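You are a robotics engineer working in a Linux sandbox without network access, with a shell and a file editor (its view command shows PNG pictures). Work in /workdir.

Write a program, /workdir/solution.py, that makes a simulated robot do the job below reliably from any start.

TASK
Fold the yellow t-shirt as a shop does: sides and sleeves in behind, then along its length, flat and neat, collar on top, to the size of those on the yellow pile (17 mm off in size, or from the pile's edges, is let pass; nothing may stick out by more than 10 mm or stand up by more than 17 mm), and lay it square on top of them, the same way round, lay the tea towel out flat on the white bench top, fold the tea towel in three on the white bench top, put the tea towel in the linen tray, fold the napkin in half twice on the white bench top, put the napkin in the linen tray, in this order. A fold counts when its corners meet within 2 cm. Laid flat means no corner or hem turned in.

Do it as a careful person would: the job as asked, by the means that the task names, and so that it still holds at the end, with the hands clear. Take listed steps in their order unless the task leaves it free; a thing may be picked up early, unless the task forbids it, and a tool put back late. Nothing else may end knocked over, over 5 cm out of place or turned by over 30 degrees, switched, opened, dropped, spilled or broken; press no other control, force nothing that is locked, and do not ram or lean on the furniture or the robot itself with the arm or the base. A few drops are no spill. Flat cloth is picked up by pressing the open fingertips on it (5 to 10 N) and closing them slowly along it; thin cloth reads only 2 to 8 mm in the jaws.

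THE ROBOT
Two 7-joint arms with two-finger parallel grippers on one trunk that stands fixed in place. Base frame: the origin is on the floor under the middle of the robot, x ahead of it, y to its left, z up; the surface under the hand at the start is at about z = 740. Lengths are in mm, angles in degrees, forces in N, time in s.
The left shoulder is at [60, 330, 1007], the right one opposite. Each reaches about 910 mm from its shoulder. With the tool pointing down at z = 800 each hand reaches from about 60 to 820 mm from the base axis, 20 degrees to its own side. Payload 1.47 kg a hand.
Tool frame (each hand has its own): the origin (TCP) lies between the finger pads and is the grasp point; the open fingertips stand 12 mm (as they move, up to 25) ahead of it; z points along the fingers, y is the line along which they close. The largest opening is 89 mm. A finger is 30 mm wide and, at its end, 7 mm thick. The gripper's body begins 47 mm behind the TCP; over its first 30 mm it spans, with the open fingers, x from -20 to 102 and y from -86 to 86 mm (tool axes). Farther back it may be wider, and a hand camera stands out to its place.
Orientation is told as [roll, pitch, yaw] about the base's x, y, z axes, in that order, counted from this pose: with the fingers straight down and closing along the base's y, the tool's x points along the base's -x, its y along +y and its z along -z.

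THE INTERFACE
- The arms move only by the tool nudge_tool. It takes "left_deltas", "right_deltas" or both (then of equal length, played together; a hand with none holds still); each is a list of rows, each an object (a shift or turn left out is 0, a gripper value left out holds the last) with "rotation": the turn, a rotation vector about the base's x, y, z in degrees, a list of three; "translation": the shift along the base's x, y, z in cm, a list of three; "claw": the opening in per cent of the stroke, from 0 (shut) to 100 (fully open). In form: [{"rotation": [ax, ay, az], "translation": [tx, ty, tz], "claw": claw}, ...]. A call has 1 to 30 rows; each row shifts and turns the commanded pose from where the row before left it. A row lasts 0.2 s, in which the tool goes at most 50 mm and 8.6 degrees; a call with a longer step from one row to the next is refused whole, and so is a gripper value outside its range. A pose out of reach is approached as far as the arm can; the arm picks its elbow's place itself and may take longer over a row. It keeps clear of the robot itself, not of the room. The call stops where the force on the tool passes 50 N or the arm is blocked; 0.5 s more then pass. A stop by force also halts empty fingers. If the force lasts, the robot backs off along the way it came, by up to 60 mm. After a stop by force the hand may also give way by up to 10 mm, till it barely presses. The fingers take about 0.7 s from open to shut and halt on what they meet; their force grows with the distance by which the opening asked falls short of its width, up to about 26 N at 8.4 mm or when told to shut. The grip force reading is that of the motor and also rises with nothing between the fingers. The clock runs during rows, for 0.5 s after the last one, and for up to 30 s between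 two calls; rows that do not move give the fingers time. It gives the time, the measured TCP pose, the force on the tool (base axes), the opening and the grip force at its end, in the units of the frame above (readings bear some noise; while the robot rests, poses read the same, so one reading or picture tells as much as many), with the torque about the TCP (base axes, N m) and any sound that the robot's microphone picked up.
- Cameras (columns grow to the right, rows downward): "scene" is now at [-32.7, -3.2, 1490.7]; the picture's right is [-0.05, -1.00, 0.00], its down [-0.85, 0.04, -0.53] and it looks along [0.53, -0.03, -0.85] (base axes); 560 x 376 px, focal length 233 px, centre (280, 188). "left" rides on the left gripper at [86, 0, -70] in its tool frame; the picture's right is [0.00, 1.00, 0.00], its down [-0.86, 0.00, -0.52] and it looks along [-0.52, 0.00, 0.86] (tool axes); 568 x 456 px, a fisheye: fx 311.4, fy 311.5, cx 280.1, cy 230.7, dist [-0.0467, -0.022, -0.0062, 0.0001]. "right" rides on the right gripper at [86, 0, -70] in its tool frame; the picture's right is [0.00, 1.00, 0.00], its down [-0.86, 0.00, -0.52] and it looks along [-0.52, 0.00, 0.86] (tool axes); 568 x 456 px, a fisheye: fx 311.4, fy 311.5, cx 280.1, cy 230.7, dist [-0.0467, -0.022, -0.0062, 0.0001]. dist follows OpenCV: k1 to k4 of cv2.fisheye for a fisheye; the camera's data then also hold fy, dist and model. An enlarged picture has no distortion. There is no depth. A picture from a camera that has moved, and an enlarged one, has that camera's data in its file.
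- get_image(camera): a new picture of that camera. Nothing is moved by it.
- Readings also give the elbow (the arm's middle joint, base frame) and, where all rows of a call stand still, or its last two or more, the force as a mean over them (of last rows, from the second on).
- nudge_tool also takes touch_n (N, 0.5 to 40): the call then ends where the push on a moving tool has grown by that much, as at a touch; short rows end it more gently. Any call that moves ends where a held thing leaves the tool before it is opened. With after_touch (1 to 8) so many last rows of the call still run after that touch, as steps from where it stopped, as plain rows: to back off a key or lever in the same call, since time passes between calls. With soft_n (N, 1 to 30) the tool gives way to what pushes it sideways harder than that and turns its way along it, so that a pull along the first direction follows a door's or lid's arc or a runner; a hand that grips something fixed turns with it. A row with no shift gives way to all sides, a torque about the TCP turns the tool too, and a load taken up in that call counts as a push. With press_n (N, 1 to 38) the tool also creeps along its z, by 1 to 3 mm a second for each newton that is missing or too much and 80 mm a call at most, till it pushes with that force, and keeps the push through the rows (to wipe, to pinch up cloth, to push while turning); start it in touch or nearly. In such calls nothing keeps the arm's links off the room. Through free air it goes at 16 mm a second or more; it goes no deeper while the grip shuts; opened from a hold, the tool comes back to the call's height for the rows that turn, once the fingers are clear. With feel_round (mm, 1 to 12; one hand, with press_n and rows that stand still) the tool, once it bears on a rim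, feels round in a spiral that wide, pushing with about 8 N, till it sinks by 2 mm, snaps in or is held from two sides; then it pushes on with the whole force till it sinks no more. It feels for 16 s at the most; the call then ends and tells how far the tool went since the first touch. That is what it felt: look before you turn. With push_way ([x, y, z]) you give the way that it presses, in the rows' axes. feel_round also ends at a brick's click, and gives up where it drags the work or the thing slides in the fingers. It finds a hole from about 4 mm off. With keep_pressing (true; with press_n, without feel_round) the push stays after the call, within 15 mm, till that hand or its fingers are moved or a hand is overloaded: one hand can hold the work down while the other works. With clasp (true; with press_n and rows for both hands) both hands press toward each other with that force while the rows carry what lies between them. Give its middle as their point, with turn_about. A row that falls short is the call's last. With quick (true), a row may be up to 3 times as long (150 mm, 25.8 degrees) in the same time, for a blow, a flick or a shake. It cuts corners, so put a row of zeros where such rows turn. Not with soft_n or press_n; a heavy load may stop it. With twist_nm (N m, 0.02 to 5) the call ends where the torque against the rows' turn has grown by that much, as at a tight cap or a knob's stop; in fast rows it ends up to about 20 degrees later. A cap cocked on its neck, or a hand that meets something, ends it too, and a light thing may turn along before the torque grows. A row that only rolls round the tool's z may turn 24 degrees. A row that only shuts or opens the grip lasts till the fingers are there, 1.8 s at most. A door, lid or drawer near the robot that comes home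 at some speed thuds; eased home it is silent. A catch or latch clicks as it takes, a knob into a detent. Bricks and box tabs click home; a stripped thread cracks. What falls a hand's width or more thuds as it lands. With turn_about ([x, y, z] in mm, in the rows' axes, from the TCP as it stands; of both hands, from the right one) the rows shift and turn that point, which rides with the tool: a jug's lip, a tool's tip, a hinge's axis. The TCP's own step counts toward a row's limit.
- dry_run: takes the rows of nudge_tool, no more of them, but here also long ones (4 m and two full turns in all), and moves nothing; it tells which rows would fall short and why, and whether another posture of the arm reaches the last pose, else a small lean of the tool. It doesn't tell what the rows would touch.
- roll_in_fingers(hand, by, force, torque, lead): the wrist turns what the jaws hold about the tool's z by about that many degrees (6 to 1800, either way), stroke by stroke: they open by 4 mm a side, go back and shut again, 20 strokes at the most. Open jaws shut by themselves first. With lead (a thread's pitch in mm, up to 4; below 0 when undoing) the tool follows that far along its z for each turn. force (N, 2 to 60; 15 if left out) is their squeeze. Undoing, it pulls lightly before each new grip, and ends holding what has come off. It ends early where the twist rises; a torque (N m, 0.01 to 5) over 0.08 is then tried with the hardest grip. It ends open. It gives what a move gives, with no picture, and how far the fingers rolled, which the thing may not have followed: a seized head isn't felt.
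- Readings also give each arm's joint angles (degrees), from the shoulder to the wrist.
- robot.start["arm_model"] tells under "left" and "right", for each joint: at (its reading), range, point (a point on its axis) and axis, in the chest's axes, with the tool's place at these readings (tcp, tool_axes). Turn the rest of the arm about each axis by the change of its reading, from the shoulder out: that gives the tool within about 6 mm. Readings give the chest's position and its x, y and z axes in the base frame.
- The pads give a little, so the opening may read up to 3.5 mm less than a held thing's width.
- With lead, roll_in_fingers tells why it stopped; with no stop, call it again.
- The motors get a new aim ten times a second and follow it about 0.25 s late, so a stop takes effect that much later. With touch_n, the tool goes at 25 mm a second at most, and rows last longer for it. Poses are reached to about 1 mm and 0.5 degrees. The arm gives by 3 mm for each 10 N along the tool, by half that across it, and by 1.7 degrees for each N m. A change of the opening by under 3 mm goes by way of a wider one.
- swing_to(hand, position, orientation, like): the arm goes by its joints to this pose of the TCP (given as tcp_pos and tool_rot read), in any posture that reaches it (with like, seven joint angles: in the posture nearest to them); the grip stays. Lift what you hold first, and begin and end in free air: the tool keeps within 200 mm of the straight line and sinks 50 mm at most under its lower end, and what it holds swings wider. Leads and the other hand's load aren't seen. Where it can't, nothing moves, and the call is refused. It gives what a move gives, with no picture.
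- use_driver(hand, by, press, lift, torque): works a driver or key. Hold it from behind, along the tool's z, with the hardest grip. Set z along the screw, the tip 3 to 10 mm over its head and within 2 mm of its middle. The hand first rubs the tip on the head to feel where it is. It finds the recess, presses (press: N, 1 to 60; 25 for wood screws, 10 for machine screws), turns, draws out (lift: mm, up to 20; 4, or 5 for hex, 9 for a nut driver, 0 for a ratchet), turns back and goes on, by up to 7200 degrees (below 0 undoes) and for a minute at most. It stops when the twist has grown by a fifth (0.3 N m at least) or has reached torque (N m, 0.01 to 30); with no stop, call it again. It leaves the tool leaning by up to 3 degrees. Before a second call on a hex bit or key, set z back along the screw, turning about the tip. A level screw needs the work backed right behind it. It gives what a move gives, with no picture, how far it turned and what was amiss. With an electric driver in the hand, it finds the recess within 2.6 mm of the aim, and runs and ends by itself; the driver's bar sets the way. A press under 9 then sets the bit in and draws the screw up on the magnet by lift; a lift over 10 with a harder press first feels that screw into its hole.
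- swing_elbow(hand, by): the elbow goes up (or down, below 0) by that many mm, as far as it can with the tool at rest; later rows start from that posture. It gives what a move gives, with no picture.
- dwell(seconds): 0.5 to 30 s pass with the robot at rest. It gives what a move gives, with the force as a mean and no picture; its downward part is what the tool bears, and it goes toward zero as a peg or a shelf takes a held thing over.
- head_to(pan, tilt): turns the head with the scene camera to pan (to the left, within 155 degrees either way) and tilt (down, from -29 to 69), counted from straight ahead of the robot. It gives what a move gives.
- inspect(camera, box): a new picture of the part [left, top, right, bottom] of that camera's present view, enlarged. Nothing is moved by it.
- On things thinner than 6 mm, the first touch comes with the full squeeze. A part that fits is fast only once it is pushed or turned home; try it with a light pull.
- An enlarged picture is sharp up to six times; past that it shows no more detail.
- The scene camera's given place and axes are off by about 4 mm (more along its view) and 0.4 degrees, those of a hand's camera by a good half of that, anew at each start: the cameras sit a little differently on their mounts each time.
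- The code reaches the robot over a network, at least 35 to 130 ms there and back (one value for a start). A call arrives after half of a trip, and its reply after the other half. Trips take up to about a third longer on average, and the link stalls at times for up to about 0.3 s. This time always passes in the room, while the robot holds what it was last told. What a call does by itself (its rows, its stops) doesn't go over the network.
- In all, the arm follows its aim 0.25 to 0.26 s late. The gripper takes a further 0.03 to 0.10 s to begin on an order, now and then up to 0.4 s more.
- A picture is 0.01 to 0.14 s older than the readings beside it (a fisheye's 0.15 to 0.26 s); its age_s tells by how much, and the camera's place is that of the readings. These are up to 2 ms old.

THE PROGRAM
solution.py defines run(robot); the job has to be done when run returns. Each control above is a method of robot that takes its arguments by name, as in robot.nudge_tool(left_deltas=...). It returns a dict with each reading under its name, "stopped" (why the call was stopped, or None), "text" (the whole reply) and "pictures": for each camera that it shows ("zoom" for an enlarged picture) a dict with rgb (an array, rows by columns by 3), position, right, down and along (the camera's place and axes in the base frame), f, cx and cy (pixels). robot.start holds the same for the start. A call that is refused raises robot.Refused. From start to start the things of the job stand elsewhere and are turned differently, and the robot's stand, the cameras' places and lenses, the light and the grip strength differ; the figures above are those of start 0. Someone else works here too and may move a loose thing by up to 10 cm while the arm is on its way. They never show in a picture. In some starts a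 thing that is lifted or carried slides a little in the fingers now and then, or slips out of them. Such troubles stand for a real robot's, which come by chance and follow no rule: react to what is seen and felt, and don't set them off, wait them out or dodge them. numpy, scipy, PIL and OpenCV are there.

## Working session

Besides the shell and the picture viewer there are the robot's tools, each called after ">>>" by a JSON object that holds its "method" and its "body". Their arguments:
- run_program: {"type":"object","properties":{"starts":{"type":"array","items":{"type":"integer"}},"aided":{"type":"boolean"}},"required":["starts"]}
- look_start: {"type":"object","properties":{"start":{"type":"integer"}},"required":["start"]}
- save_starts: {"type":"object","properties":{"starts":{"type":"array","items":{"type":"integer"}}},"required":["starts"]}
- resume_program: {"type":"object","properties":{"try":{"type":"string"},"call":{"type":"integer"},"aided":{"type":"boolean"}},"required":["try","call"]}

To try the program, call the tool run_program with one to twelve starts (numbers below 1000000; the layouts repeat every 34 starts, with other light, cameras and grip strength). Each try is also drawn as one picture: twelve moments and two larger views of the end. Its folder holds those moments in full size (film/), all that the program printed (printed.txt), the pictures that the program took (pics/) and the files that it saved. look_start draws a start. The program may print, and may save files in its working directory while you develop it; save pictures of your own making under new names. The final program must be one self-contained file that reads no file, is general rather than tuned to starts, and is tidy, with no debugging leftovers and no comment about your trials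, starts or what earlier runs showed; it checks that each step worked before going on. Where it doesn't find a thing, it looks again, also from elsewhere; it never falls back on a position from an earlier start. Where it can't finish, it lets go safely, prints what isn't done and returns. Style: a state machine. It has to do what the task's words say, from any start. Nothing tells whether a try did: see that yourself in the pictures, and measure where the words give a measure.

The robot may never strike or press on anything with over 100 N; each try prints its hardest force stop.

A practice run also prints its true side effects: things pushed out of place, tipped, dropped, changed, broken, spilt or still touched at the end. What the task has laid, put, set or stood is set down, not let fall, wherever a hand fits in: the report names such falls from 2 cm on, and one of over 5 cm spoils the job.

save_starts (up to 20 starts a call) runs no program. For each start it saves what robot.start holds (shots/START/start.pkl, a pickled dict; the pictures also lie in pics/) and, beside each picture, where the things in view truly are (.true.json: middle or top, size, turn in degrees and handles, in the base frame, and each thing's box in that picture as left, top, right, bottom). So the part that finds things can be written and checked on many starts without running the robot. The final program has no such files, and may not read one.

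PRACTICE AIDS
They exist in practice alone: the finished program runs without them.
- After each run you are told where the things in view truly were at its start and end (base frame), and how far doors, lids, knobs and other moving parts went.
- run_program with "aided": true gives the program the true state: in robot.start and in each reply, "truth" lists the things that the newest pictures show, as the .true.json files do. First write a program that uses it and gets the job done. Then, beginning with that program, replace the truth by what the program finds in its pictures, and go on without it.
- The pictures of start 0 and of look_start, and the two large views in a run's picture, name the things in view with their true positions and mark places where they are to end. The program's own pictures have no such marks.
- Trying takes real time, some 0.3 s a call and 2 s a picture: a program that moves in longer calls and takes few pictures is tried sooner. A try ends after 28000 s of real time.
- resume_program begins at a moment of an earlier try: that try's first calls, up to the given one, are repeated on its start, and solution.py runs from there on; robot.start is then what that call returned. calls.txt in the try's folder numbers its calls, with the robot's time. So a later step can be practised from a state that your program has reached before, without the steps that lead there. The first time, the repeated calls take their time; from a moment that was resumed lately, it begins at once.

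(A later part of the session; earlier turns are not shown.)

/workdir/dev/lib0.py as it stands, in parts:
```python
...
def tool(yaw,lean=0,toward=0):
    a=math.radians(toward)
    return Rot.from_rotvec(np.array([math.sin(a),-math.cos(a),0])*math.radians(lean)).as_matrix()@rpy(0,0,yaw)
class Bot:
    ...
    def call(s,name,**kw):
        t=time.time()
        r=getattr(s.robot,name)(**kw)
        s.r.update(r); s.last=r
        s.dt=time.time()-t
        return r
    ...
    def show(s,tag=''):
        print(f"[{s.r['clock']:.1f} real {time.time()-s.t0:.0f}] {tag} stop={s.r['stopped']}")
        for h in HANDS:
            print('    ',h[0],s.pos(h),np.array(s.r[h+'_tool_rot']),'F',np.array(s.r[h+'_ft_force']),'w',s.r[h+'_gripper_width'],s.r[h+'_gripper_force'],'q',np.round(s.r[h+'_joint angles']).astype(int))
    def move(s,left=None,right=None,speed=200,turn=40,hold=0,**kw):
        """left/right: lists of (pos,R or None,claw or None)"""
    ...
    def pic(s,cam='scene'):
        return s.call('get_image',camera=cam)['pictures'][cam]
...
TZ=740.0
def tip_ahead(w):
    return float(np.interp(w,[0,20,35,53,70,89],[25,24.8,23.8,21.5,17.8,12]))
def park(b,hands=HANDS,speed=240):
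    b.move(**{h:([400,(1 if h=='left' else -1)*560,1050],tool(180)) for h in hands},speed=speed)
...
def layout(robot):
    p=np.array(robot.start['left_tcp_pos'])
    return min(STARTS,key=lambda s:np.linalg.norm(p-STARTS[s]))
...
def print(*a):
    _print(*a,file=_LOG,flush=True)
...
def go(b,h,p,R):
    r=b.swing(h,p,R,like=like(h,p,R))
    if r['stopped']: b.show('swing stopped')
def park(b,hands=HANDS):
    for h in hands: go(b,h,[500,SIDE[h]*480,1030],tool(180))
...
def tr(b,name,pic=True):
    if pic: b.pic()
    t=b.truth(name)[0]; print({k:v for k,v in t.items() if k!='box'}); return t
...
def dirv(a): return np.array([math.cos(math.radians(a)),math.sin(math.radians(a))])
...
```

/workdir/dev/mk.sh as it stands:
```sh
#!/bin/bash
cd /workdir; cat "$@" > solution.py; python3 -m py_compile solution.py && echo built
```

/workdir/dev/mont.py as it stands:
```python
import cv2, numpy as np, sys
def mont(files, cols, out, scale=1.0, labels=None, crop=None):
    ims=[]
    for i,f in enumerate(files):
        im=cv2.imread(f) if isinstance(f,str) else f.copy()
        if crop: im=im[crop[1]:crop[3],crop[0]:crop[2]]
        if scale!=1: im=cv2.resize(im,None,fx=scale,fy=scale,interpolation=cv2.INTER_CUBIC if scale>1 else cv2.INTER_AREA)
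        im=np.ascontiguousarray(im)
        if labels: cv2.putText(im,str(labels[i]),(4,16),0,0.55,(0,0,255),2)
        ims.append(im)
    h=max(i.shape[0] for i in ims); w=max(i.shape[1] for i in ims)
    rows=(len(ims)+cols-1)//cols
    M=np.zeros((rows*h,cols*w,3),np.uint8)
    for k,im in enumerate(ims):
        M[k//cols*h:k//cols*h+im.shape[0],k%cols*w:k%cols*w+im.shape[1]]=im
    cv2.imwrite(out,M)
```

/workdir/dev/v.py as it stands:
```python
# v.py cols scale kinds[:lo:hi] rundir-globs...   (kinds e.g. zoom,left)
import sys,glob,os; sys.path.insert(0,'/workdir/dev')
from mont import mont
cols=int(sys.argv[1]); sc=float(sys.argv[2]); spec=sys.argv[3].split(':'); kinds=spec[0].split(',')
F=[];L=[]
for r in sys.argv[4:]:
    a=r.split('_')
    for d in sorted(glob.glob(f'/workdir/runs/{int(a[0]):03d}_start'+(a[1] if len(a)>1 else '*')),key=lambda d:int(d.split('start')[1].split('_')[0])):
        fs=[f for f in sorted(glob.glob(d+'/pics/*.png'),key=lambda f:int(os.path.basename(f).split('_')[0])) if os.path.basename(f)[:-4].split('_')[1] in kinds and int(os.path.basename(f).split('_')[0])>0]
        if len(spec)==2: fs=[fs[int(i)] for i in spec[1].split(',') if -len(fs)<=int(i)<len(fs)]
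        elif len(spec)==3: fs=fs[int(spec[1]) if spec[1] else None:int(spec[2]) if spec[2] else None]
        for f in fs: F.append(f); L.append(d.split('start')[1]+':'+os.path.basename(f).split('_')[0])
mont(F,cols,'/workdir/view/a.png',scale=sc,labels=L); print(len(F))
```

>>> {"method": "run_program", "body": {"starts": [0,3,8,29,1,11,17,24], "aided": true}}

```text
start 0: the program ran to its end; ended at 100 s after 47 calls; force stops 0; side effects: none; picture: runs/005_start0/film.png
truly, at the start (base frame, mm): yellow t-shirt middle [456.0, 120.0, 742.0], its own corners (two of the hem, then the upper outer ends) [[225.0, 287.0, 742.0], [225.0, -46.0, 742.0], [571.0, -132.0, 743.0], [571.0, 372.0, 743.0]], the middle of its top edge [659.0, 120.0, 742.0], 100% lying open; tea towel middle [357.0, 483.0, 758.0], its own corners [[300.0, 550.0, 741.0], [388.0, 618.0, 752.0], [407.0, 367.0, 741.0], [280.0, 355.0, 741.0]], 28% lying open; white bench top top [565.0, 120.0, 740.0], turned 90.0 degrees; tray top [602.0, 702.0, 745.0], turned -95.0 degrees; napkin middle [387.0, -344.0, 740.0], its own corners [[219.0, -254.0, 740.0], [298.0, -513.0, 740.0], [555.0, -432.0, 740.0], [478.0, -177.0, 740.0]], 100% lying open; linen tray middle [602.0, 702.0, 755.0], turned -95.0 degrees; folded yellow t-shirt middle [632.0, -317.0, 771.0], turned -88.0 degrees; folded yellow t-shirt middle [637.0, -310.0, 750.0], turned -91.0 degrees
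truly, at the end (base frame, mm): yellow t-shirt middle [645.0, -314.0, 798.0], its own corners (two of the hem, then the upper outer ends) [[727.0, -257.0, 790.0], [696.0, -332.0, 783.0], [768.0, -364.0, 752.0], [653.0, -323.0, 807.0]], the middle of its top edge [726.0, -320.0, 787.0], 28% lying open; tea towel middle [357.0, 483.0, 758.0], its own corners [[300.0, 550.0, 741.0], [388.0, 618.0, 752.0], [407.0, 367.0, 741.0], [280.0, 355.0, 741.0]], 28% lying open; white bench top top [565.0, 120.0, 740.0], turned 90.0 degrees; tray top [602.0, 702.0, 745.0], turned -95.0 degrees; napkin middle [387.0, -344.0, 740.0], its own corners [[219.0, -254.0, 740.0], [298.0, -513.0, 740.0], [555.0, -432.0, 740.0], [478.0, -177.0, 740.0]], 100% lying open; linen tray middle [602.0, 702.0, 755.0], turned -95.0 degrees

start 3: the program ran to its end; ended at 100 s after 47 calls; force stops 0; side effects: none; picture: runs/005_start3/film.png
truly, at the start (base frame, mm): yellow t-shirt middle [456.0, 20.0, 742.0], its own corners (two of the hem, then the upper outer ends) [[224.0, 187.0, 742.0], [225.0, -146.0, 742.0], [571.0, -232.0, 743.0], [571.0, 273.0, 743.0]], the middle of its top edge [659.0, 20.0, 742.0], 100% lying open; tea towel middle [357.0, 383.0, 758.0], its own corners [[300.0, 450.0, 741.0], [387.0, 518.0, 752.0], [407.0, 267.0, 741.0], [280.0, 255.0, 741.0]], 28% lying open; white bench top top [565.0, 20.0, 740.0], turned 90.0 degrees; tray top [746.0, 478.0, 745.0], turned 84.0 degrees; napkin middle [367.0, -411.0, 740.0], its own corners [[239.0, -269.0, 740.0], [226.0, -539.0, 740.0], [495.0, -552.0, 740.0], [509.0, -283.0, 740.0]], 100% lying open; folded yellow t-shirt middle [645.0, -354.0, 771.0], turned -90.0 degrees; folded yellow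 t-shirt middle [651.0, -348.0, 750.0], turned -93.0 degrees
truly, at the end (base frame, mm): yellow t-shirt middle [641.0, -357.0, 801.0], its own corners (two of the hem, then the upper outer ends) [[743.0, -306.0, 791.0], [744.0, -396.0, 795.0], [719.0, -356.0, 805.0], [713.0, -343.0, 795.0]], the middle of its top edge [728.0, -405.0, 813.0], 24% lying open; tea towel middle [357.0, 383.0, 758.0], its own corners [[300.0, 450.0, 741.0], [387.0, 518.0, 752.0], [407.0, 267.0, 741.0], [280.0, 255.0, 741.0]], 28% lying open; white bench top top [565.0, 20.0, 740.0], turned 90.0 degrees; tray top [746.0, 478.0, 745.0], turned 84.0 degrees; napkin middle [367.0, -411.0, 740.0], its own corners [[239.0, -269.0, 740.0], [226.0, -539.0, 740.0], [495.0, -552.0, 740.0], [509.0, -283.0, 740.0]], 100% lying open; linen tray middle [746.0, 478.0, 755.0], turned 84.0 degrees

start 8: the program ran to its end; ended at 126 s after 57 calls; force stops 0; side effects: none; picture: runs/005_start8/film.png
truly, at the start (base frame, mm): yellow t-shirt middle [456.0, 20.0, 742.0], its own corners (two of the hem, then the upper outer ends) [[225.0, 187.0, 742.0], [225.0, -146.0, 742.0], [571.0, -232.0, 743.0], [571.0, 272.0, 743.0]], the middle of its top edge [659.0, 20.0, 742.0], 100% lying open; tea towel middle [357.0, 383.0, 758.0], its own corners [[300.0, 450.0, 741.0], [388.0, 518.0, 752.0], [407.0, 267.0, 741.0], [280.0, 255.0, 741.0]], 28% lying open; white bench top top [565.0, 20.0, 740.0], turned 90.0 degrees; tray top [697.0, 553.0, 745.0], turned 104.0 degrees; napkin middle [368.0, -408.0, 740.0], its own corners [[250.0, -258.0, 740.0], [218.0, -526.0, 740.0], [486.0, -558.0, 740.0], [518.0, -290.0, 740.0]], 100% lying open; folded yellow t-shirt middle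 [650.0, -355.0, 771.0], turned -87.0 degrees; folded yellow t-shirt middle [656.0, -348.0, 750.0], turned -89.0 degrees
truly, at the end (base frame, mm): yellow t-shirt middle [636.0, -359.0, 806.0], its own corners (two of the hem, then the upper outer ends) [[707.0, -335.0, 796.0], [728.0, -391.0, 795.0], [685.0, -325.0, 807.0], [673.0, -357.0, 823.0]], the middle of its top edge [747.0, -366.0, 798.0], 21% lying open; tea towel middle [357.0, 383.0, 758.0], its own corners [[300.0, 450.0, 741.0], [388.0, 518.0, 752.0], [407.0, 267.0, 741.0], [280.0, 255.0, 741.0]], 28% lying open; white bench top top [565.0, 20.0, 740.0], turned 90.0 degrees; tray top [697.0, 553.0, 745.0], turned 104.0 degrees; napkin middle [368.0, -408.0, 740.0], its own corners [[250.0, -258.0, 740.0], [218.0, -526.0, 740.0], [486.0, -558.0, 740.0], [518.0, -290.0, 740.0]], 100% lying open; linen tray middle [697.0, 553.0, 755.0], turned 104.0 degrees

start 29: the program ran to its end; ended at 135 s after 62 calls; force stops 0; side effects: none; picture: runs/005_start29/film.png
truly, at the start (base frame, mm): yellow t-shirt middle [456.0, 70.0, 742.0], its own corners (two of the hem, then the upper outer ends) [[225.0, 237.0, 742.0], [225.0, -96.0, 742.0], [571.0, -182.0, 743.0], [571.0, 322.0, 743.0]], the middle of its top edge [659.0, 70.0, 742.0], 100% lying open; tea towel middle [357.0, 433.0, 758.0], its own corners [[300.0, 500.0, 741.0], [388.0, 568.0, 752.0], [407.0, 317.0, 741.0], [280.0, 305.0, 741.0]], 28% lying open; white bench top top [565.0, 70.0, 740.0], turned 90.0 degrees; tray top [774.0, 616.0, 745.0], turned -75.0 degrees; napkin middle [385.0, -369.0, 740.0], its own corners [[231.0, -256.0, 740.0], [272.0, -523.0, 740.0], [539.0, -482.0, 740.0], [498.0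, -215.0, 740.0]], 100% lying open; folded yellow t-shirt middle [653.0, -318.0, 771.0], turned -84.0 degrees; folded yellow t-shirt middle [658.0, -311.0, 750.0], turned -87.0 degrees; linen tray middle [774.0, 616.0, 755.0], turned -75.0 degrees
truly, at the end (base frame, mm): yellow t-shirt middle [708.0, -299.0, 783.0], its own corners (two of the hem, then the upper outer ends) [[639.0, -256.0, 783.0], [551.0, -352.0, 785.0], [763.0, -247.0, 772.0], [730.0, -210.0, 750.0]], the middle of its top edge [856.0, -234.0, 746.0], 37% lying open; tea towel middle [357.0, 433.0, 758.0], its own corners [[300.0, 500.0, 741.0], [388.0, 568.0, 752.0], [407.0, 317.0, 741.0], [280.0, 305.0, 741.0]], 28% lying open; white bench top top [565.0, 70.0, 740.0], turned 90.0 degrees; tray top [774.0, 616.0, 745.0], turned -75.0 degrees; napkin middle [385.0, -369.0, 740.0], its own corners [[231.0, -256.0, 740.0], [272.0, -523.0, 740.0], [539.0, -482.0, 740.0], [498.0, -215.0, 740.0]], 100% lying open; linen tray middle [774.0, 616.0, 755.0], turned -75.0 degrees

start 1: the program ran to its end; ended at 47 s after 23 calls; force stops 0; side effects: none; picture: runs/005_start1/film.png
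truly, at the start (base frame, mm): yellow t-shirt middle [456.0, -30.0, 742.0], its own corners (two of the hem, then the upper outer ends) [[225.0, 137.0, 742.0], [225.0, -196.0, 742.0], [571.0, -282.0, 743.0], [571.0, 223.0, 743.0]], the middle of its top edge [659.0, -30.0, 742.0], 100% lying open; tea towel middle [357.0, 333.0, 758.0], its own corners [[300.0, 400.0, 741.0], [387.0, 468.0, 752.0], [407.0, 217.0, 741.0], [280.0, 205.0, 741.0]], 28% lying open; white bench top top [565.0, -30.0, 740.0], turned 90.0 degrees; tray top [652.0, 369.0, 745.0], turned -4.0 degrees; napkin middle [384.0, -475.0, 740.0], its own corners [[239.0, -351.0, 740.0], [260.0, -620.0, 740.0], [529.0, -599.0, 740.0], [508.0, -330.0, 740.0]], 100% lying open; linen tray middle [652.0, 369.0, 755.0], turned -4.0 degrees
truly, at the end (base frame, mm): yellow t-shirt middle [843.0, -106.0, 765.0], its own corners (two of the hem, then the upper outer ends) [[696.0, -63.0, 745.0], [683.0, -110.0, 742.0], [823.0, -125.0, 741.0], [824.0, -41.0, 741.0]], the middle of its top edge [904.0, -174.0, 753.0], 22% lying open; tea towel middle [357.0, 333.0, 758.0], its own corners [[300.0, 400.0, 741.0], [387.0, 468.0, 752.0], [407.0, 217.0, 741.0], [273.0, 206.0, 741.0]], 28% lying open; white bench top top [565.0, -30.0, 740.0], turned 90.0 degrees; tray top [652.0, 369.0, 745.0], turned -4.0 degrees; napkin middle [384.0, -475.0, 740.0], its own corners [[239.0, -351.0, 740.0], [260.0, -620.0, 740.0], [529.0, -599.0, 740.0], [508.0, -330.0, 740.0]], 100% lying open; linen tray middle [652.0, 369.0, 755.0], turned -4.0 degrees; folded yellow t-shirt middle [772.0, -317.0, 771.0], turned -68.0 degrees; folded yellow t-shirt middle [775.0, -309.0, 750.0], turned -71.0 degrees

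start 11: the program ran to its end; ended at 57 s after 25 calls; force stops 0; side effects: none; picture: runs/005_start11/film.png
truly, at the start (base frame, mm): yellow t-shirt middle [456.0, -30.0, 742.0], its own corners (two of the hem, then the upper outer ends) [[225.0, 137.0, 742.0], [225.0, -196.0, 742.0], [571.0, -282.0, 743.0], [571.0, 222.0, 743.0]], the middle of its top edge [659.0, -30.0, 742.0], 100% lying open; tea towel middle [357.0, 333.0, 758.0], its own corners [[300.0, 400.0, 741.0], [388.0, 468.0, 752.0], [407.0, 217.0, 741.0], [280.0, 205.0, 741.0]], 28% lying open; white bench top top [565.0, -30.0, 740.0], turned 90.0 degrees; tray top [565.0, 643.0, 745.0], turned -8.0 degrees; napkin middle [386.0, -473.0, 740.0], its own corners [[256.0, -333.0, 740.0], [246.0, -603.0, 740.0], [516.0, -613.0, 740.0], [526.0, -343.0, 740.0]], 100% lying open
truly, at the end (base frame, mm): yellow t-shirt middle [845.0, -111.0, 768.0], its own corners (two of the hem, then the upper outer ends) [[706.0, -34.0, 744.0], [699.0, -73.0, 742.0], [818.0, -131.0, 741.0], [853.0, -52.0, 741.0]], the middle of its top edge [907.0, -66.0, 765.0], 21% lying open; tea towel middle [398.0, 275.0, 754.0], its own corners [[414.0, 305.0, 751.0], [352.0, 305.0, 781.0], [428.0, 234.0, 741.0], [322.0, 257.0, 741.0]], 28% lying open; white bench top top [565.0, -30.0, 740.0], turned 90.0 degrees; tray top [565.0, 643.0, 745.0], turned -8.0 degrees; napkin middle [386.0, -473.0, 740.0], its own corners [[256.0, -333.0, 740.0], [246.0, -603.0, 740.0], [516.0, -613.0, 740.0], [526.0, -343.0, 740.0]], 100% lying open; folded yellow t-shirt middle [692.0, -431.0, 771.0], turned -92.0 degrees; linen tray middle [565.0, 643.0, 755.0], turned -8.0 degrees; folded yellow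 t-shirt middle [698.0, -425.0, 750.0], turned -95.0 degrees

start 17: the program ran to its end; ended at 111 s after 54 calls; force stops 0; side effects: none; picture: runs/005_start17/film.png
truly, at the start (base frame, mm): yellow t-shirt middle [456.0, 20.0, 742.0], its own corners (two of the hem, then the upper outer ends) [[225.0, 187.0, 742.0], [225.0, -146.0, 742.0], [571.0, -232.0, 743.0], [571.0, 272.0, 743.0]], the middle of its top edge [659.0, 20.0, 742.0], 100% lying open; tea towel middle [357.0, 383.0, 758.0], its own corners [[300.0, 450.0, 741.0], [388.0, 518.0, 752.0], [407.0, 267.0, 741.0], [280.0, 255.0, 741.0]], 28% lying open; white bench top top [565.0, 20.0, 740.0], turned 90.0 degrees; tray top [673.0, 612.0, 745.0], turned -136.0 degrees; napkin middle [384.0, -412.0, 740.0], its own corners [[242.0, -284.0, 740.0], [256.0, -554.0, 740.0], [526.0, -540.0, 740.0], [512.0, -270.0, 740.0]], 100% lying open; linen tray middle [673.0, 612.0, 755.0], turned -136.0 degrees
truly, at the end (base frame, mm): yellow t-shirt middle [851.0, -49.0, 768.0], its own corners (two of the hem, then the upper outer ends) [[705.0, 4.0, 746.0], [693.0, -35.0, 742.0], [845.0, -100.0, 741.0], [834.0, 6.0, 741.0]], the middle of its top edge [911.0, 13.0, 749.0], 22% lying open; tea towel middle [357.0, 383.0, 758.0], its own corners [[300.0, 450.0, 741.0], [388.0, 518.0, 752.0], [407.0, 267.0, 741.0], [280.0, 255.0, 741.0]], 28% lying open; white bench top top [565.0, 20.0, 740.0], turned 90.0 degrees; tray top [673.0, 612.0, 745.0], turned -136.0 degrees; napkin middle [427.0, -16.0, 740.0], its own corners [[311.0, 81.0, 740.0], [341.0, -125.0, 740.0], [512.0, -141.0, 740.0], [530.0, 56.0, 740.0]], 58% lying open; linen tray middle [673.0, 612.0, 755.0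], turned -136.0 degrees; folded yellow t-shirt middle [755.0, -325.0, 771.0], turned -59.0 degrees; folded yellow t-shirt middle [756.0, -316.0, 750.0], turned -61.0 degrees

start 24: the program crashed; ended at 73 s after 33 calls; force stops 0; side effects: none; picture: runs/005_start24/film.png
truly, at the start (base frame, mm): yellow t-shirt middle [456.0, 20.0, 742.0], its own corners (two of the hem, then the upper outer ends) [[225.0, 187.0, 742.0], [225.0, -146.0, 742.0], [571.0, -232.0, 743.0], [571.0, 272.0, 743.0]], the middle of its top edge [659.0, 20.0, 742.0], 100% lying open; tea towel middle [357.0, 383.0, 758.0], its own corners [[300.0, 450.0, 741.0], [388.0, 518.0, 752.0], [407.0, 267.0, 741.0], [280.0, 255.0, 741.0]], 28% lying open; white bench top top [565.0, 20.0, 740.0], turned 90.0 degrees; tray top [723.0, 585.0, 745.0], turned -21.0 degrees; napkin middle [376.0, -420.0, 740.0], its own corners [[218.0, -314.0, 740.0], [270.0, -578.0, 740.0], [534.0, -526.0, 740.0], [482.0, -262.0, 740.0]], 100% lying open; linen tray middle [723.0, 585.0, 755.0], turned -21.0 degrees
truly, at the end (base frame, mm): yellow t-shirt middle [841.0, -55.0, 767.0], its own corners (two of the hem, then the upper outer ends) [[701.0, 0.0, 747.0], [682.0, -42.0, 742.0], [844.0, -104.0, 741.0], [815.0, -32.0, 741.0]], the middle of its top edge [893.0, 23.0, 741.0], 22% lying open; tea towel middle [357.0, 383.0, 758.0], its own corners [[300.0, 450.0, 741.0], [388.0, 518.0, 752.0], [407.0, 267.0, 741.0], [280.0, 255.0, 741.0]], 28% lying open; white bench top top [565.0, 20.0, 740.0], turned 90.0 degrees; tray top [723.0, 585.0, 745.0], turned -21.0 degrees; napkin middle [376.0, -410.0, 740.0], its own corners [[248.0, -293.0, 740.0], [283.0, -560.0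, 740.0], [515.0, -518.0, 740.0], [453.0, -256.0, 740.0]], 86% lying open; linen tray middle [723.0, 585.0, 755.0], turned -21.0 degrees; folded yellow t-shirt middle [763.0, -324.0, 771.0], turned -110.0 degrees; folded yellow t-shirt middle [770.0, -320.0, 750.0], turned -113.0 degrees
Traceback (most recent call last):
  File "solution.py", line 248, in run
    begin(b); f(b,V); b.show('end')
              ~^^^^^
  File "solution.py", line 231, in napkin
    tuck(b,{'left':m},a+90,{'left':a+180},V['op'],[(-20,50,0),(-110,135,0)],[(0,22,20),(20,11,20)],thick=2,cam='scene')
    ~~~~^^^^^^^^^^^^^^^^^^^^^^^^^^^^^^^^^^^^^^^^^^^^^^^^^^^^^^^^^^^^^^^^^^^^^^^^^^^^^^^^^^^^^^^^^^^^^^^^^^^^^^^^^^^^^^^
  File "solution.py", line 140, in tuck
    pinch(b,{h:(p,tool(yaws[h])) for h,p in pts.items()},op,thick=thick,**kw)
    ~~~~~^^^^^^^^^^^^^^^^^^^^^^^^^^^^^^^^^^^^^^^^^^^^^^^^^^^^^^^^^^^^^^^^^^^^
  File "solution.py", line 126, in pinch
    for h,(xy,R) in pts.items(): go(b,h,[*xy,zc+hover+30],R)
                                 ~~^^^^^^^^^^^^^^^^^^^^^^^^^
  File "solution.py", line 114, in go
    r=b.swing(h,p,R,like=like(h,p,R))
  File "solution.py", line 59, in swing
    return s.call('swing_to',hand=h,position=[float(v) for v in p],orientation=to_rpy(R).tolist(),**kw)
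           ~~~~~~^^^^^^^^^^^^^^^^^^^^^^^^^^^^^^^^^^^^^^^^^^^^^^^^^^^^^^^^^^^^^^^^^^^^^^^^^^^^^^^^^^^^^^
  File "solution.py", line 17, in call
    r=getattr(s.robot,name)(**kw)
Refused: it found no way there; nothing moved
```

```bash
cd /workdir; python3 dev/v.py 6 0.55 zoom,left,right 5_0 5_3; cp view/a.png view/b.png; python3 dev/v.py 6 0.55 zoom,left,right 5_8 5_29; for s in 0 3 8 29 1 11 17 24; do tail -3 runs/005_start$s/log.txt | grep real; done
```

```text
16
18
[99.3 real 892] end stop=None
[100.2 real 927] end stop=None
[126.0 real 1098] end stop=None
[134.5 real 902] end stop=None
[47.1 real 339] end stop=None
[56.6 real 417] end stop=None
[110.5 real 578] end stop=None
```

View /workdir/view/b.png

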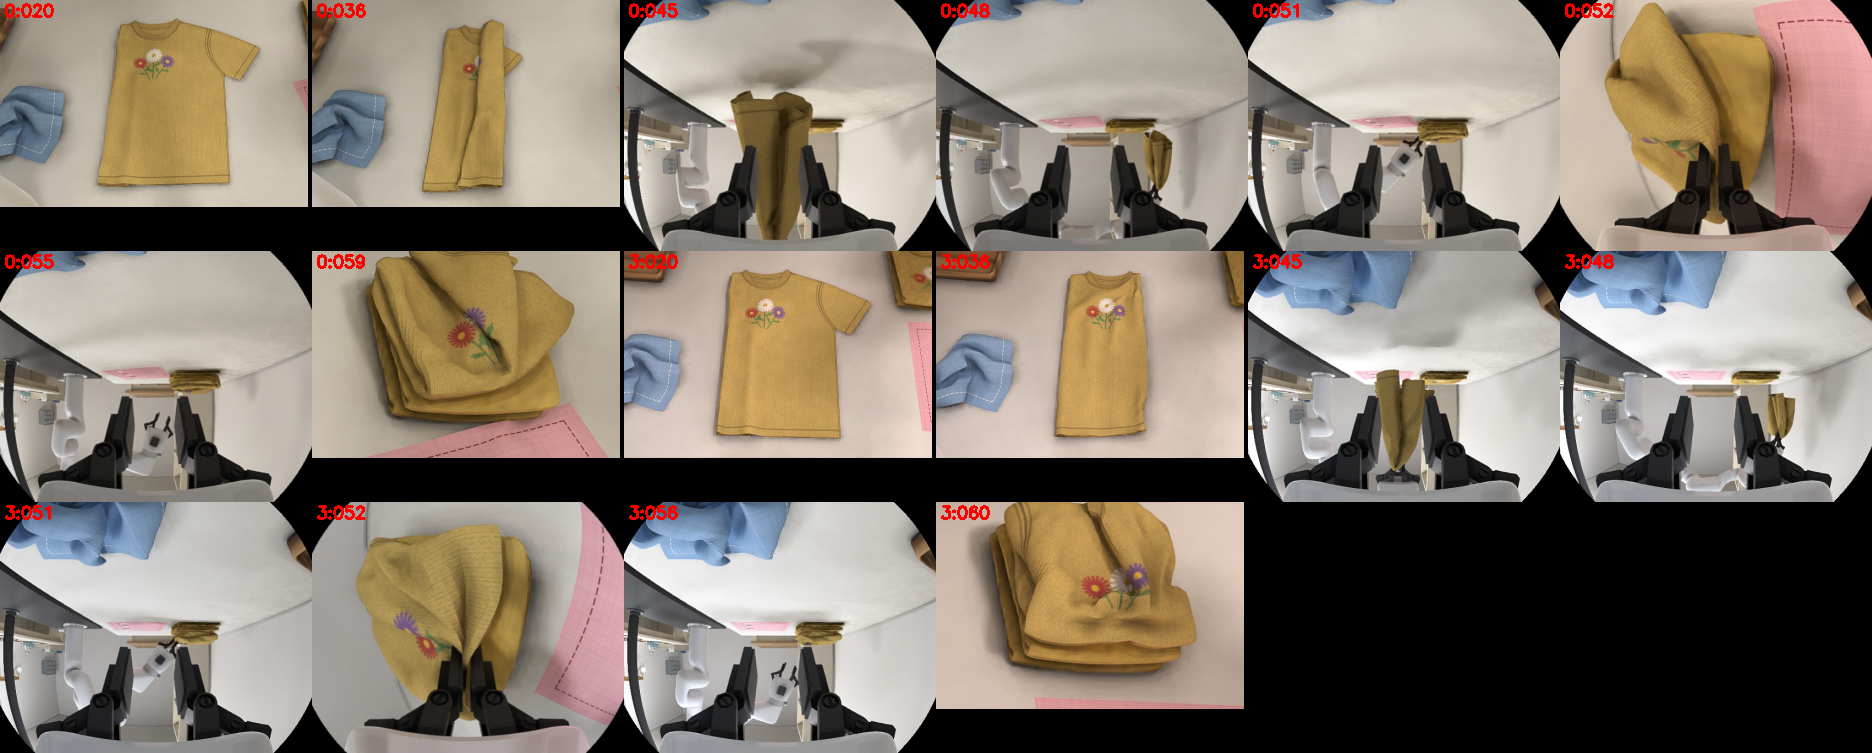

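View /workdir/view/a.png

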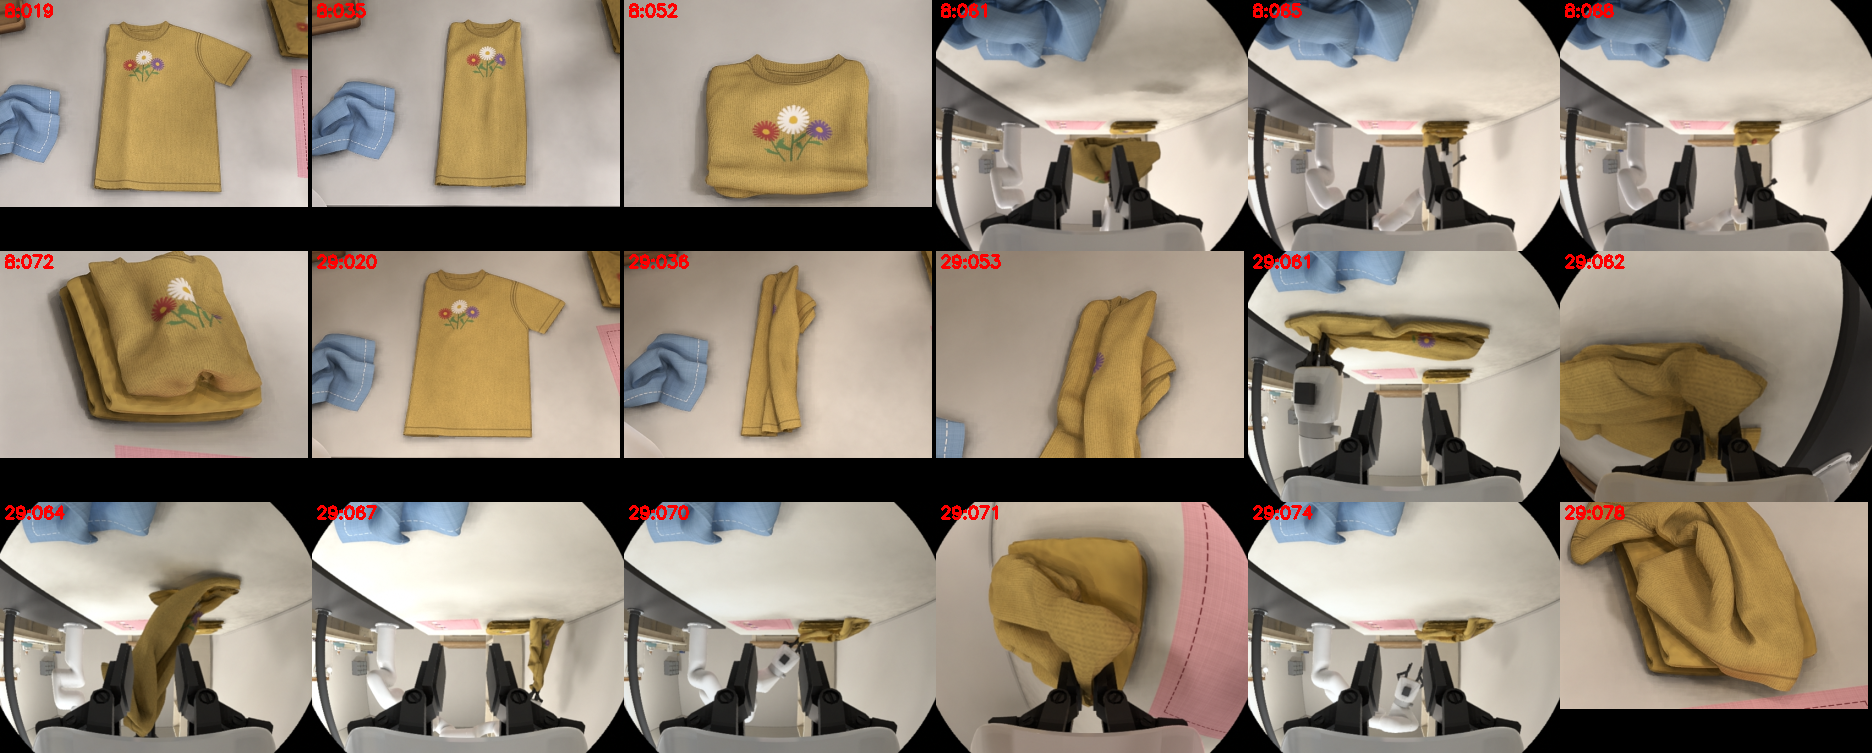

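```bash
cd /workdir; sed -n 12,26p runs/005_start0/log.txt | cut -c1-200; echo; grep -A2 -E "pinched|name" runs/005_start8/log.txt | cut -c1-330 | tail -22;  for s in 1 11 17 24; do echo == $s; grep -A2 -E "pinched" runs/005_start$s/log.txt | cut -c1-150 | tail -n +4; done; python3 dev/v.py 5 0.65 zoom,left,right 5_1 5_11 5_17 5_24
```

```text
{'name': 'yellow t-shirt', 'centre': [462.0, 117.0, 745.0], 'corners': [[230.0, 232.0, 746.0], [236.0, -26.0, 743.0], [586.0, -100.0, 742.0], [647.0, 242.0, 754.0]], 'top_z': 761.0, 'own_corners': [[2
[51.4 real 512] pinched stop=None
     l [272.6  51.  767.6] [   0.2    0.1 -180. ] F [0.  0.6 6.3] w 4.7 19.6 q [ 49   3   3 154   0  23  53]
     r [621.9  53.7 767.1] [  -0.3    0.2 -179.9] F [-1.6  1.3  5.9] w 3.7 9.5 q [34 56  0 66  0 58 34]
[53.3 real 558] top stop=None
     l [271.2 123.1 891.2] [  -0.1   -0.2 -179.9] F [ 0.5 -0.1 -0.6] w 4.1 19.5 q [ 45 -29  -1 157   0  52  45]
     r [619.1 112.3 877.3] [  0.3  -0.2 180. ] F [-0.3  0.9 -0.8] w 3.7 9.7 q [38 70  0 21  0 89 38]
[54.1 real 579] down stop=None
     l [270.2 133.1 895.1] [  -0.1   -0.1 -179.9] F [ 0.3  0.3 -0.1] w 4.1 19.0 q [ 44 -32  -1 158  -1  54  44]
     r [618.  113.1 878.7] [  0.3  -0.2 180. ] F [-0.2 -0.3 -0.4] w 3.7 8.9 q [39 70  0 22  0 88 38]
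{'name': 'yellow t-shirt', 'centre': [460.0, 145.0, 750.0], 'corners': [[229.0, 231.0, 742.0], [237.0, 74.0, 753.0], [648.0, 87.0, 765.0], [640.0, 232.0, 749.0]], 'top_z': 776.0, 'own_corners': [[228.
[76.8 real 674] pinched stop=None
     l [449.9 330.5 899.8] [  0.3 -50.  -90.3] F [-0.1  0.   0.3] w 30.7 0.0 q [-45   5  21 131  45  75  42]
     r [449.2 156.1 768.1] [ 0.  -0.8 89.9] F [-0.3 -0.6  7.6] w 7.0 18.5 q [ 54  43  -3  89   4  47 139]
[79.7 real 709] hang stop=None

[18.0 real 79] pinched stop=None
     l [613.6 109.1 766.8] [   0.3    0.2 -179.6] F [-0.6  0.2  6.1] w 3.9 21.9 q [22 38  0 97  0 44 22]
     r [260.9 108.3 767.2] [  -0.1    0.2 -179.9] F [ 1.  -1.8  7.4] w 3.9 25.6 q [ 69  22  -3 126   2  32  64]
--
{'name': 'yellow t-shirt', 'centre': [452.0, 28.0, 745.0], 'corners': [[223.0, 144.0, 750.0], [219.0, -103.0, 742.0], [566.0, -192.0, 742.0], [642.0, 146.0, 756.0]], 'top_z': 761.0, 'own_corners': [[223.0, 76.0, 742.0], [219.0, -103.0, 742.0], [566.0, -192.0, 742.0], [556.0, 45.0, 741.0]], 'lies_open': 0.77, 'neck': [651.0, 60.0
[43.5 real 352] pinched stop=None
     l [255.9 -26.3 767.1] [  0.1   0.3 180. ] F [0.  1.6 7.5] w 4.1 27.7 q [ 59  11   2 142  -1  26  62]
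     r [603.6 -21.5 767. ] [  -0.3    0.4 -179.9] F [1.  0.7 6.3] w 3.3 21.8 q [29 44  0 88  0 48 30]
--
{'name': 'yellow t-shirt', 'centre': [452.0, 43.0, 748.0], 'corners': [[224.0, 132.0, 742.0], [222.0, -42.0, 748.0], [645.0, -45.0, 751.0], [640.0, 131.0, 749.0]], 'top_z': 766.0, 'own_corners': [[223.0, 74.0, 742.0], [221.0, 11.0, 742.0], [555.0, 80.0, 745.0], [555.0, 41.0, 741.0]], 'lies_open': 0.51, 'neck': [648.0, 35.0, 742.
[77.0 real 684] pinched stop=None
     l [437.8 112.3 769.3] [  0.2   0.  -89.9] F [-1.1  0.9  7.4] w 7.4 14.3 q [ 13  15  16 136  -9  29 127]
     r [436.3 -22.3 769.5] [-0.3 -0.5 90. ] F [-0.9 -0.1  6. ] w 8.1 20.9 q [ 50  22 -10 125   7  33 124]
--
{'name': 'yellow t-shirt', 'centre': [494.0, 43.0, 755.0], 'corners': [[410.0, 129.0, 777.0], [410.0, -50.0, 765.0], [610.0, -48.0, 747.0], [601.0, 143.0, 748.0]], 'top_z': 785.0, 'own_corners': [[566.0, 75.0, 742.0], [588.0, -12.0, 747.0], [547.0, 83.0, 761.0], [528.0, 42.0, 745.0]], 'lies_open': 0.29, 'neck': [612.0, 34.0, 742
[107.1 real 934] pinched stop=None
     l [450.3 330.2 900.1] [  0.1 -50.  -90.4] F [-0.3  0.6  0.5] w 30.9 0.1 q [-46   6  22 131  44  75  42]
     r [510.4  42.1 776. ] [  -0.3    0.4 -179.6] F [0.1 0.  7.4] w 13.8 26.8 q [ 39  36   0 101   0  43  39]
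--
{'name': 'yellow t-shirt', 'centre': [636.0, -359.0, 806.0], 'corners': [[548.0, -297.0, 788.0], [558.0, -437.0, 789.0], [755.0, -418.0, 789.0], [745.0, -284.0, 789.0]], 'top_z': 843.0, 'own_corners': [[707.0, -335.0, 796.0], [728.0, -391.0, 795.0], [685.0, -325.0, 807.0], [673.0, -357.0, 823.0]], 'lies_open': 0.21, 'neck': [747
[126.0 real 1098] end stop=None
     l [ 500.3  480.2 1030.4] [   0.2   -0.1 -180. ] F [ 0.6 -0.2 -0.8] w 30.9 0.1 q [-19  -2   0 109   0  73 -19]
== 1
[34.9 real 305] pinched stop=None
     l [ 499.9  480.1 1030.2] [  0.   -0.2 179.7] F [-0.3  0.3 -0.3] w 88.7 0.0 q [-10  -3  -8 109   0  73 -19]
     r [294.4 224.2 766.1] [   0.     0.2 -134.9] F [ 0.4 -0.1  7.7] w 0.7 2.0 q [66 40  1 95 -1 45 23]
== 11
[37.3 real 319] pinched stop=None
     l [376.9 451.9 769.3] [  -0.2    0.4 -135.1] F [1.1 1.1 6.9] w 2.9 27.9 q [-25   1   4 156  -1  23  25]
     r [297.4 223.5 766.2] [   0.     0.5 -134.7] F [0.2 0.  6.9] w 0.3 1.1 q [66 40  1 95 -1 44 22]
== 17
--
[52.4 real 392] pinched stop=None
     l [441.6  90.2 765.4] [  0.3   0.  -97.4] F [-0.6  0.1  7.4] w 0.1 18.3 q [ 26  17   6 133  -4  30 118]
     r [ 412.2 -126.1  765.5] [-0.5 -0.2 82.6] F [-0.8  1.1  6.3] w 0.1 18.1 q [ 16  12  13 143  -6  26 132]
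--
[77.0 real 466] pinched stop=None
     l [427.2 -17.6 765.4] [  0.1   0.2 172.8] F [-0.6  0.6  6.5] w 0.0 20.1 q [ 42  25   1 121  -1  34  37]
     r [ 500.  -480.  1030.3] [  0.   -0.1 179.8] F [0.4 0.4 0.2] w 30.9 0.1 q [-14  -3  -4 109   0  73 -18]
--
[99.1 real 543] pinched stop=None
     l [427.8 -23.3 765.5] [ -0.1   0.  172.3] F [-1.2  0.8  7.4] w 0.1 15.2 q [ 44  26   0 119   0  35  36]
     r [ 500.  -480.1 1030.3] [  0.   -0.1 179.8] F [-0.1 -0.2  0. ] w 30.9 0.2 q [-14  -3  -4 109   0  73 -18]
== 24
[34.1 real 311] pinched stop=None
     l [ 499.6  480.3 1030. ] [  -0.1    0.1 -179.9] F [-0.4 -0.5 -0.1] w 88.6 0.1 q [-27  -3   8 110   0  73 -19]
     r [ 357.3 -309.9  765.2] [  0.    0.1 101.2] F [-0.7 -0.2  6.6] w 0.0 5.0 q [-33  -6  40 164  11  22  75]
--
[60.5 real 400] pinched stop=None
     l [ 351.7 -302.3  765.6] [  0.   -0.1 -79.1] F [-0.6 -0.1  7.3] w 1.6 0.1 q [ 85  68 -41  55  41  69 150]
     r [ 394.8 -516.9  765.7] [ -0.1  -0.1 100.8] F [-0.4 -0.6  6.6] w 0.7 0.0 q [-30   8   1 147   0  25  50]
10
```

View /workdir/view/a.png

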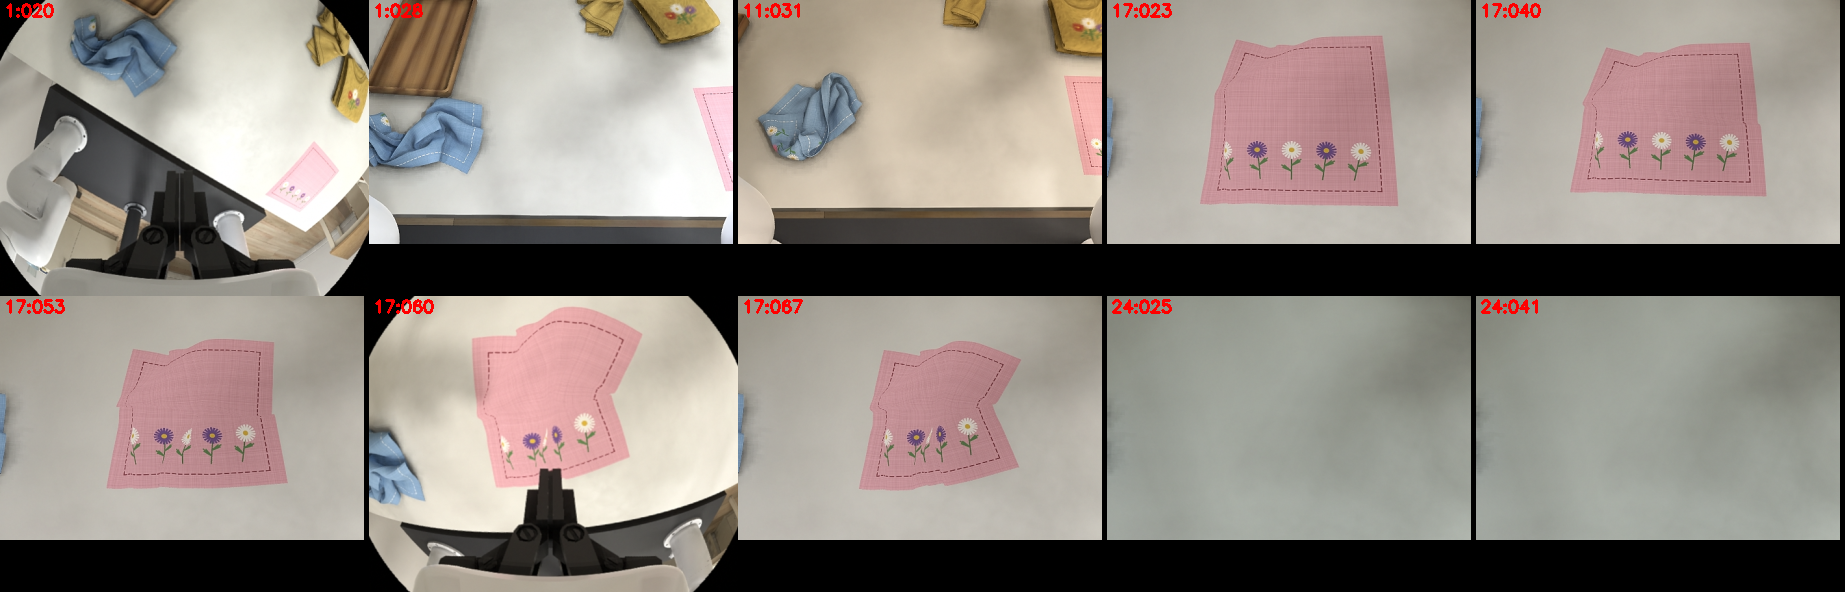

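```bash
cd /workdir; cat > dev/e4.py <<'E'
def pinch2(b,h,xy,R,opening,force,step,thick=0,z0=TZ,mode='rows'):
    pct=opening/.89
    zc=z0+thick+tip_ahead(opening)
    go(b,h,[*xy,zc+90],R)
    b.move(**{h:([*xy,zc+6],R,pct)},speed=150,hold=2)
    b.call('nudge_tool',**{h+'_deltas':[{'translation':[0,0,0]}]*6},press_n=force); b.show('pressed')
    n=max(1,round(opening/step))
    cl=np.linspace(pct,0,n+1)[1:]
    if mode=='rows':
        rows=[{'claw':float(v)} for v in cl]+[{'translation':[0,0,0]}]*2
        k=len(rows)*2//3-1
        b.call('nudge_tool',**{h+'_deltas':rows[:k]},press_n=force); b.show('half'); b.pic(h)
        b.call('nudge_tool',**{h+'_deltas':rows[k:]},press_n=force)
    else:
        w=np.r_[opening,cl*.89]; dz=np.diff([tip_ahead(v) for v in w])
        rows=[{'claw':float(v),'translation':[0,0,float(d)/10+.001]} for v,d in zip(cl,dz)]+[{'translation':[0,0,0]}]*2
        b.call('nudge_tool',**{h+'_deltas':rows}); b.pic(h)
    b.show('pinched'); b.pic(h)
def run(robot):
    b=Bot(robot); L=layout(robot); print('layout',L)
    name,op,force,step,mode,where={
       3:('napkin',89,7,5,'rows','mid'),
       5:('napkin',60,7,4,'rows','mid'),
       8:('napkin',40,7,4,'rows','mid'),
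       15:('napkin',60,7,4,'pos','mid'),
       17:('napkin',60,3,4,'rows','mid'),
       21:('napkin',60,12,4,'rows','mid'),
       24:('napkin',60,7,4,'rows','edge'),
       2:('napkin',60,7,4,'rows','across'),
       1:('tea towel',60,7,4,'rows','corner'),
       11:('tea towel',45,7,4,'pos','corner'),
       30:('tea towel',60,7,4,'rows','across'),
       }[L]
    b.scene=robot.start['pictures']['scene']
    t=tr(b,name,0); c=np.array(t['own_corners'])[:,:2]
    if name=='napkin':
        h='right'; m=c.mean(0); e=c[3]-c[0]; a=math.degrees(math.atan2(e[1],e[0]))
        p,yaw={'mid':(m,a+180),'edge':(m+dirv(a)*115,a+180),'across':(m+dirv(a+90)*120,a+180)}[where]
    else:
        park(b,['left']); h='right'; A=c[3]
        p,yaw={'corner':(A+[34,30],225),'across':(A+[16,14],135)}[where]
    pinch2(b,h,p,tool(yaw),op,force,step,mode=mode)
    b.move(**{h:([*p,850],)},speed=120); b.show('lifted'); b.pic(h); tr(b,name)
E
dev/mk.sh dev/lib0.py dev/e4.py; python3 dev/v.py 2 1.3 zoom:1,3 5_17
```

```text
built
2
```

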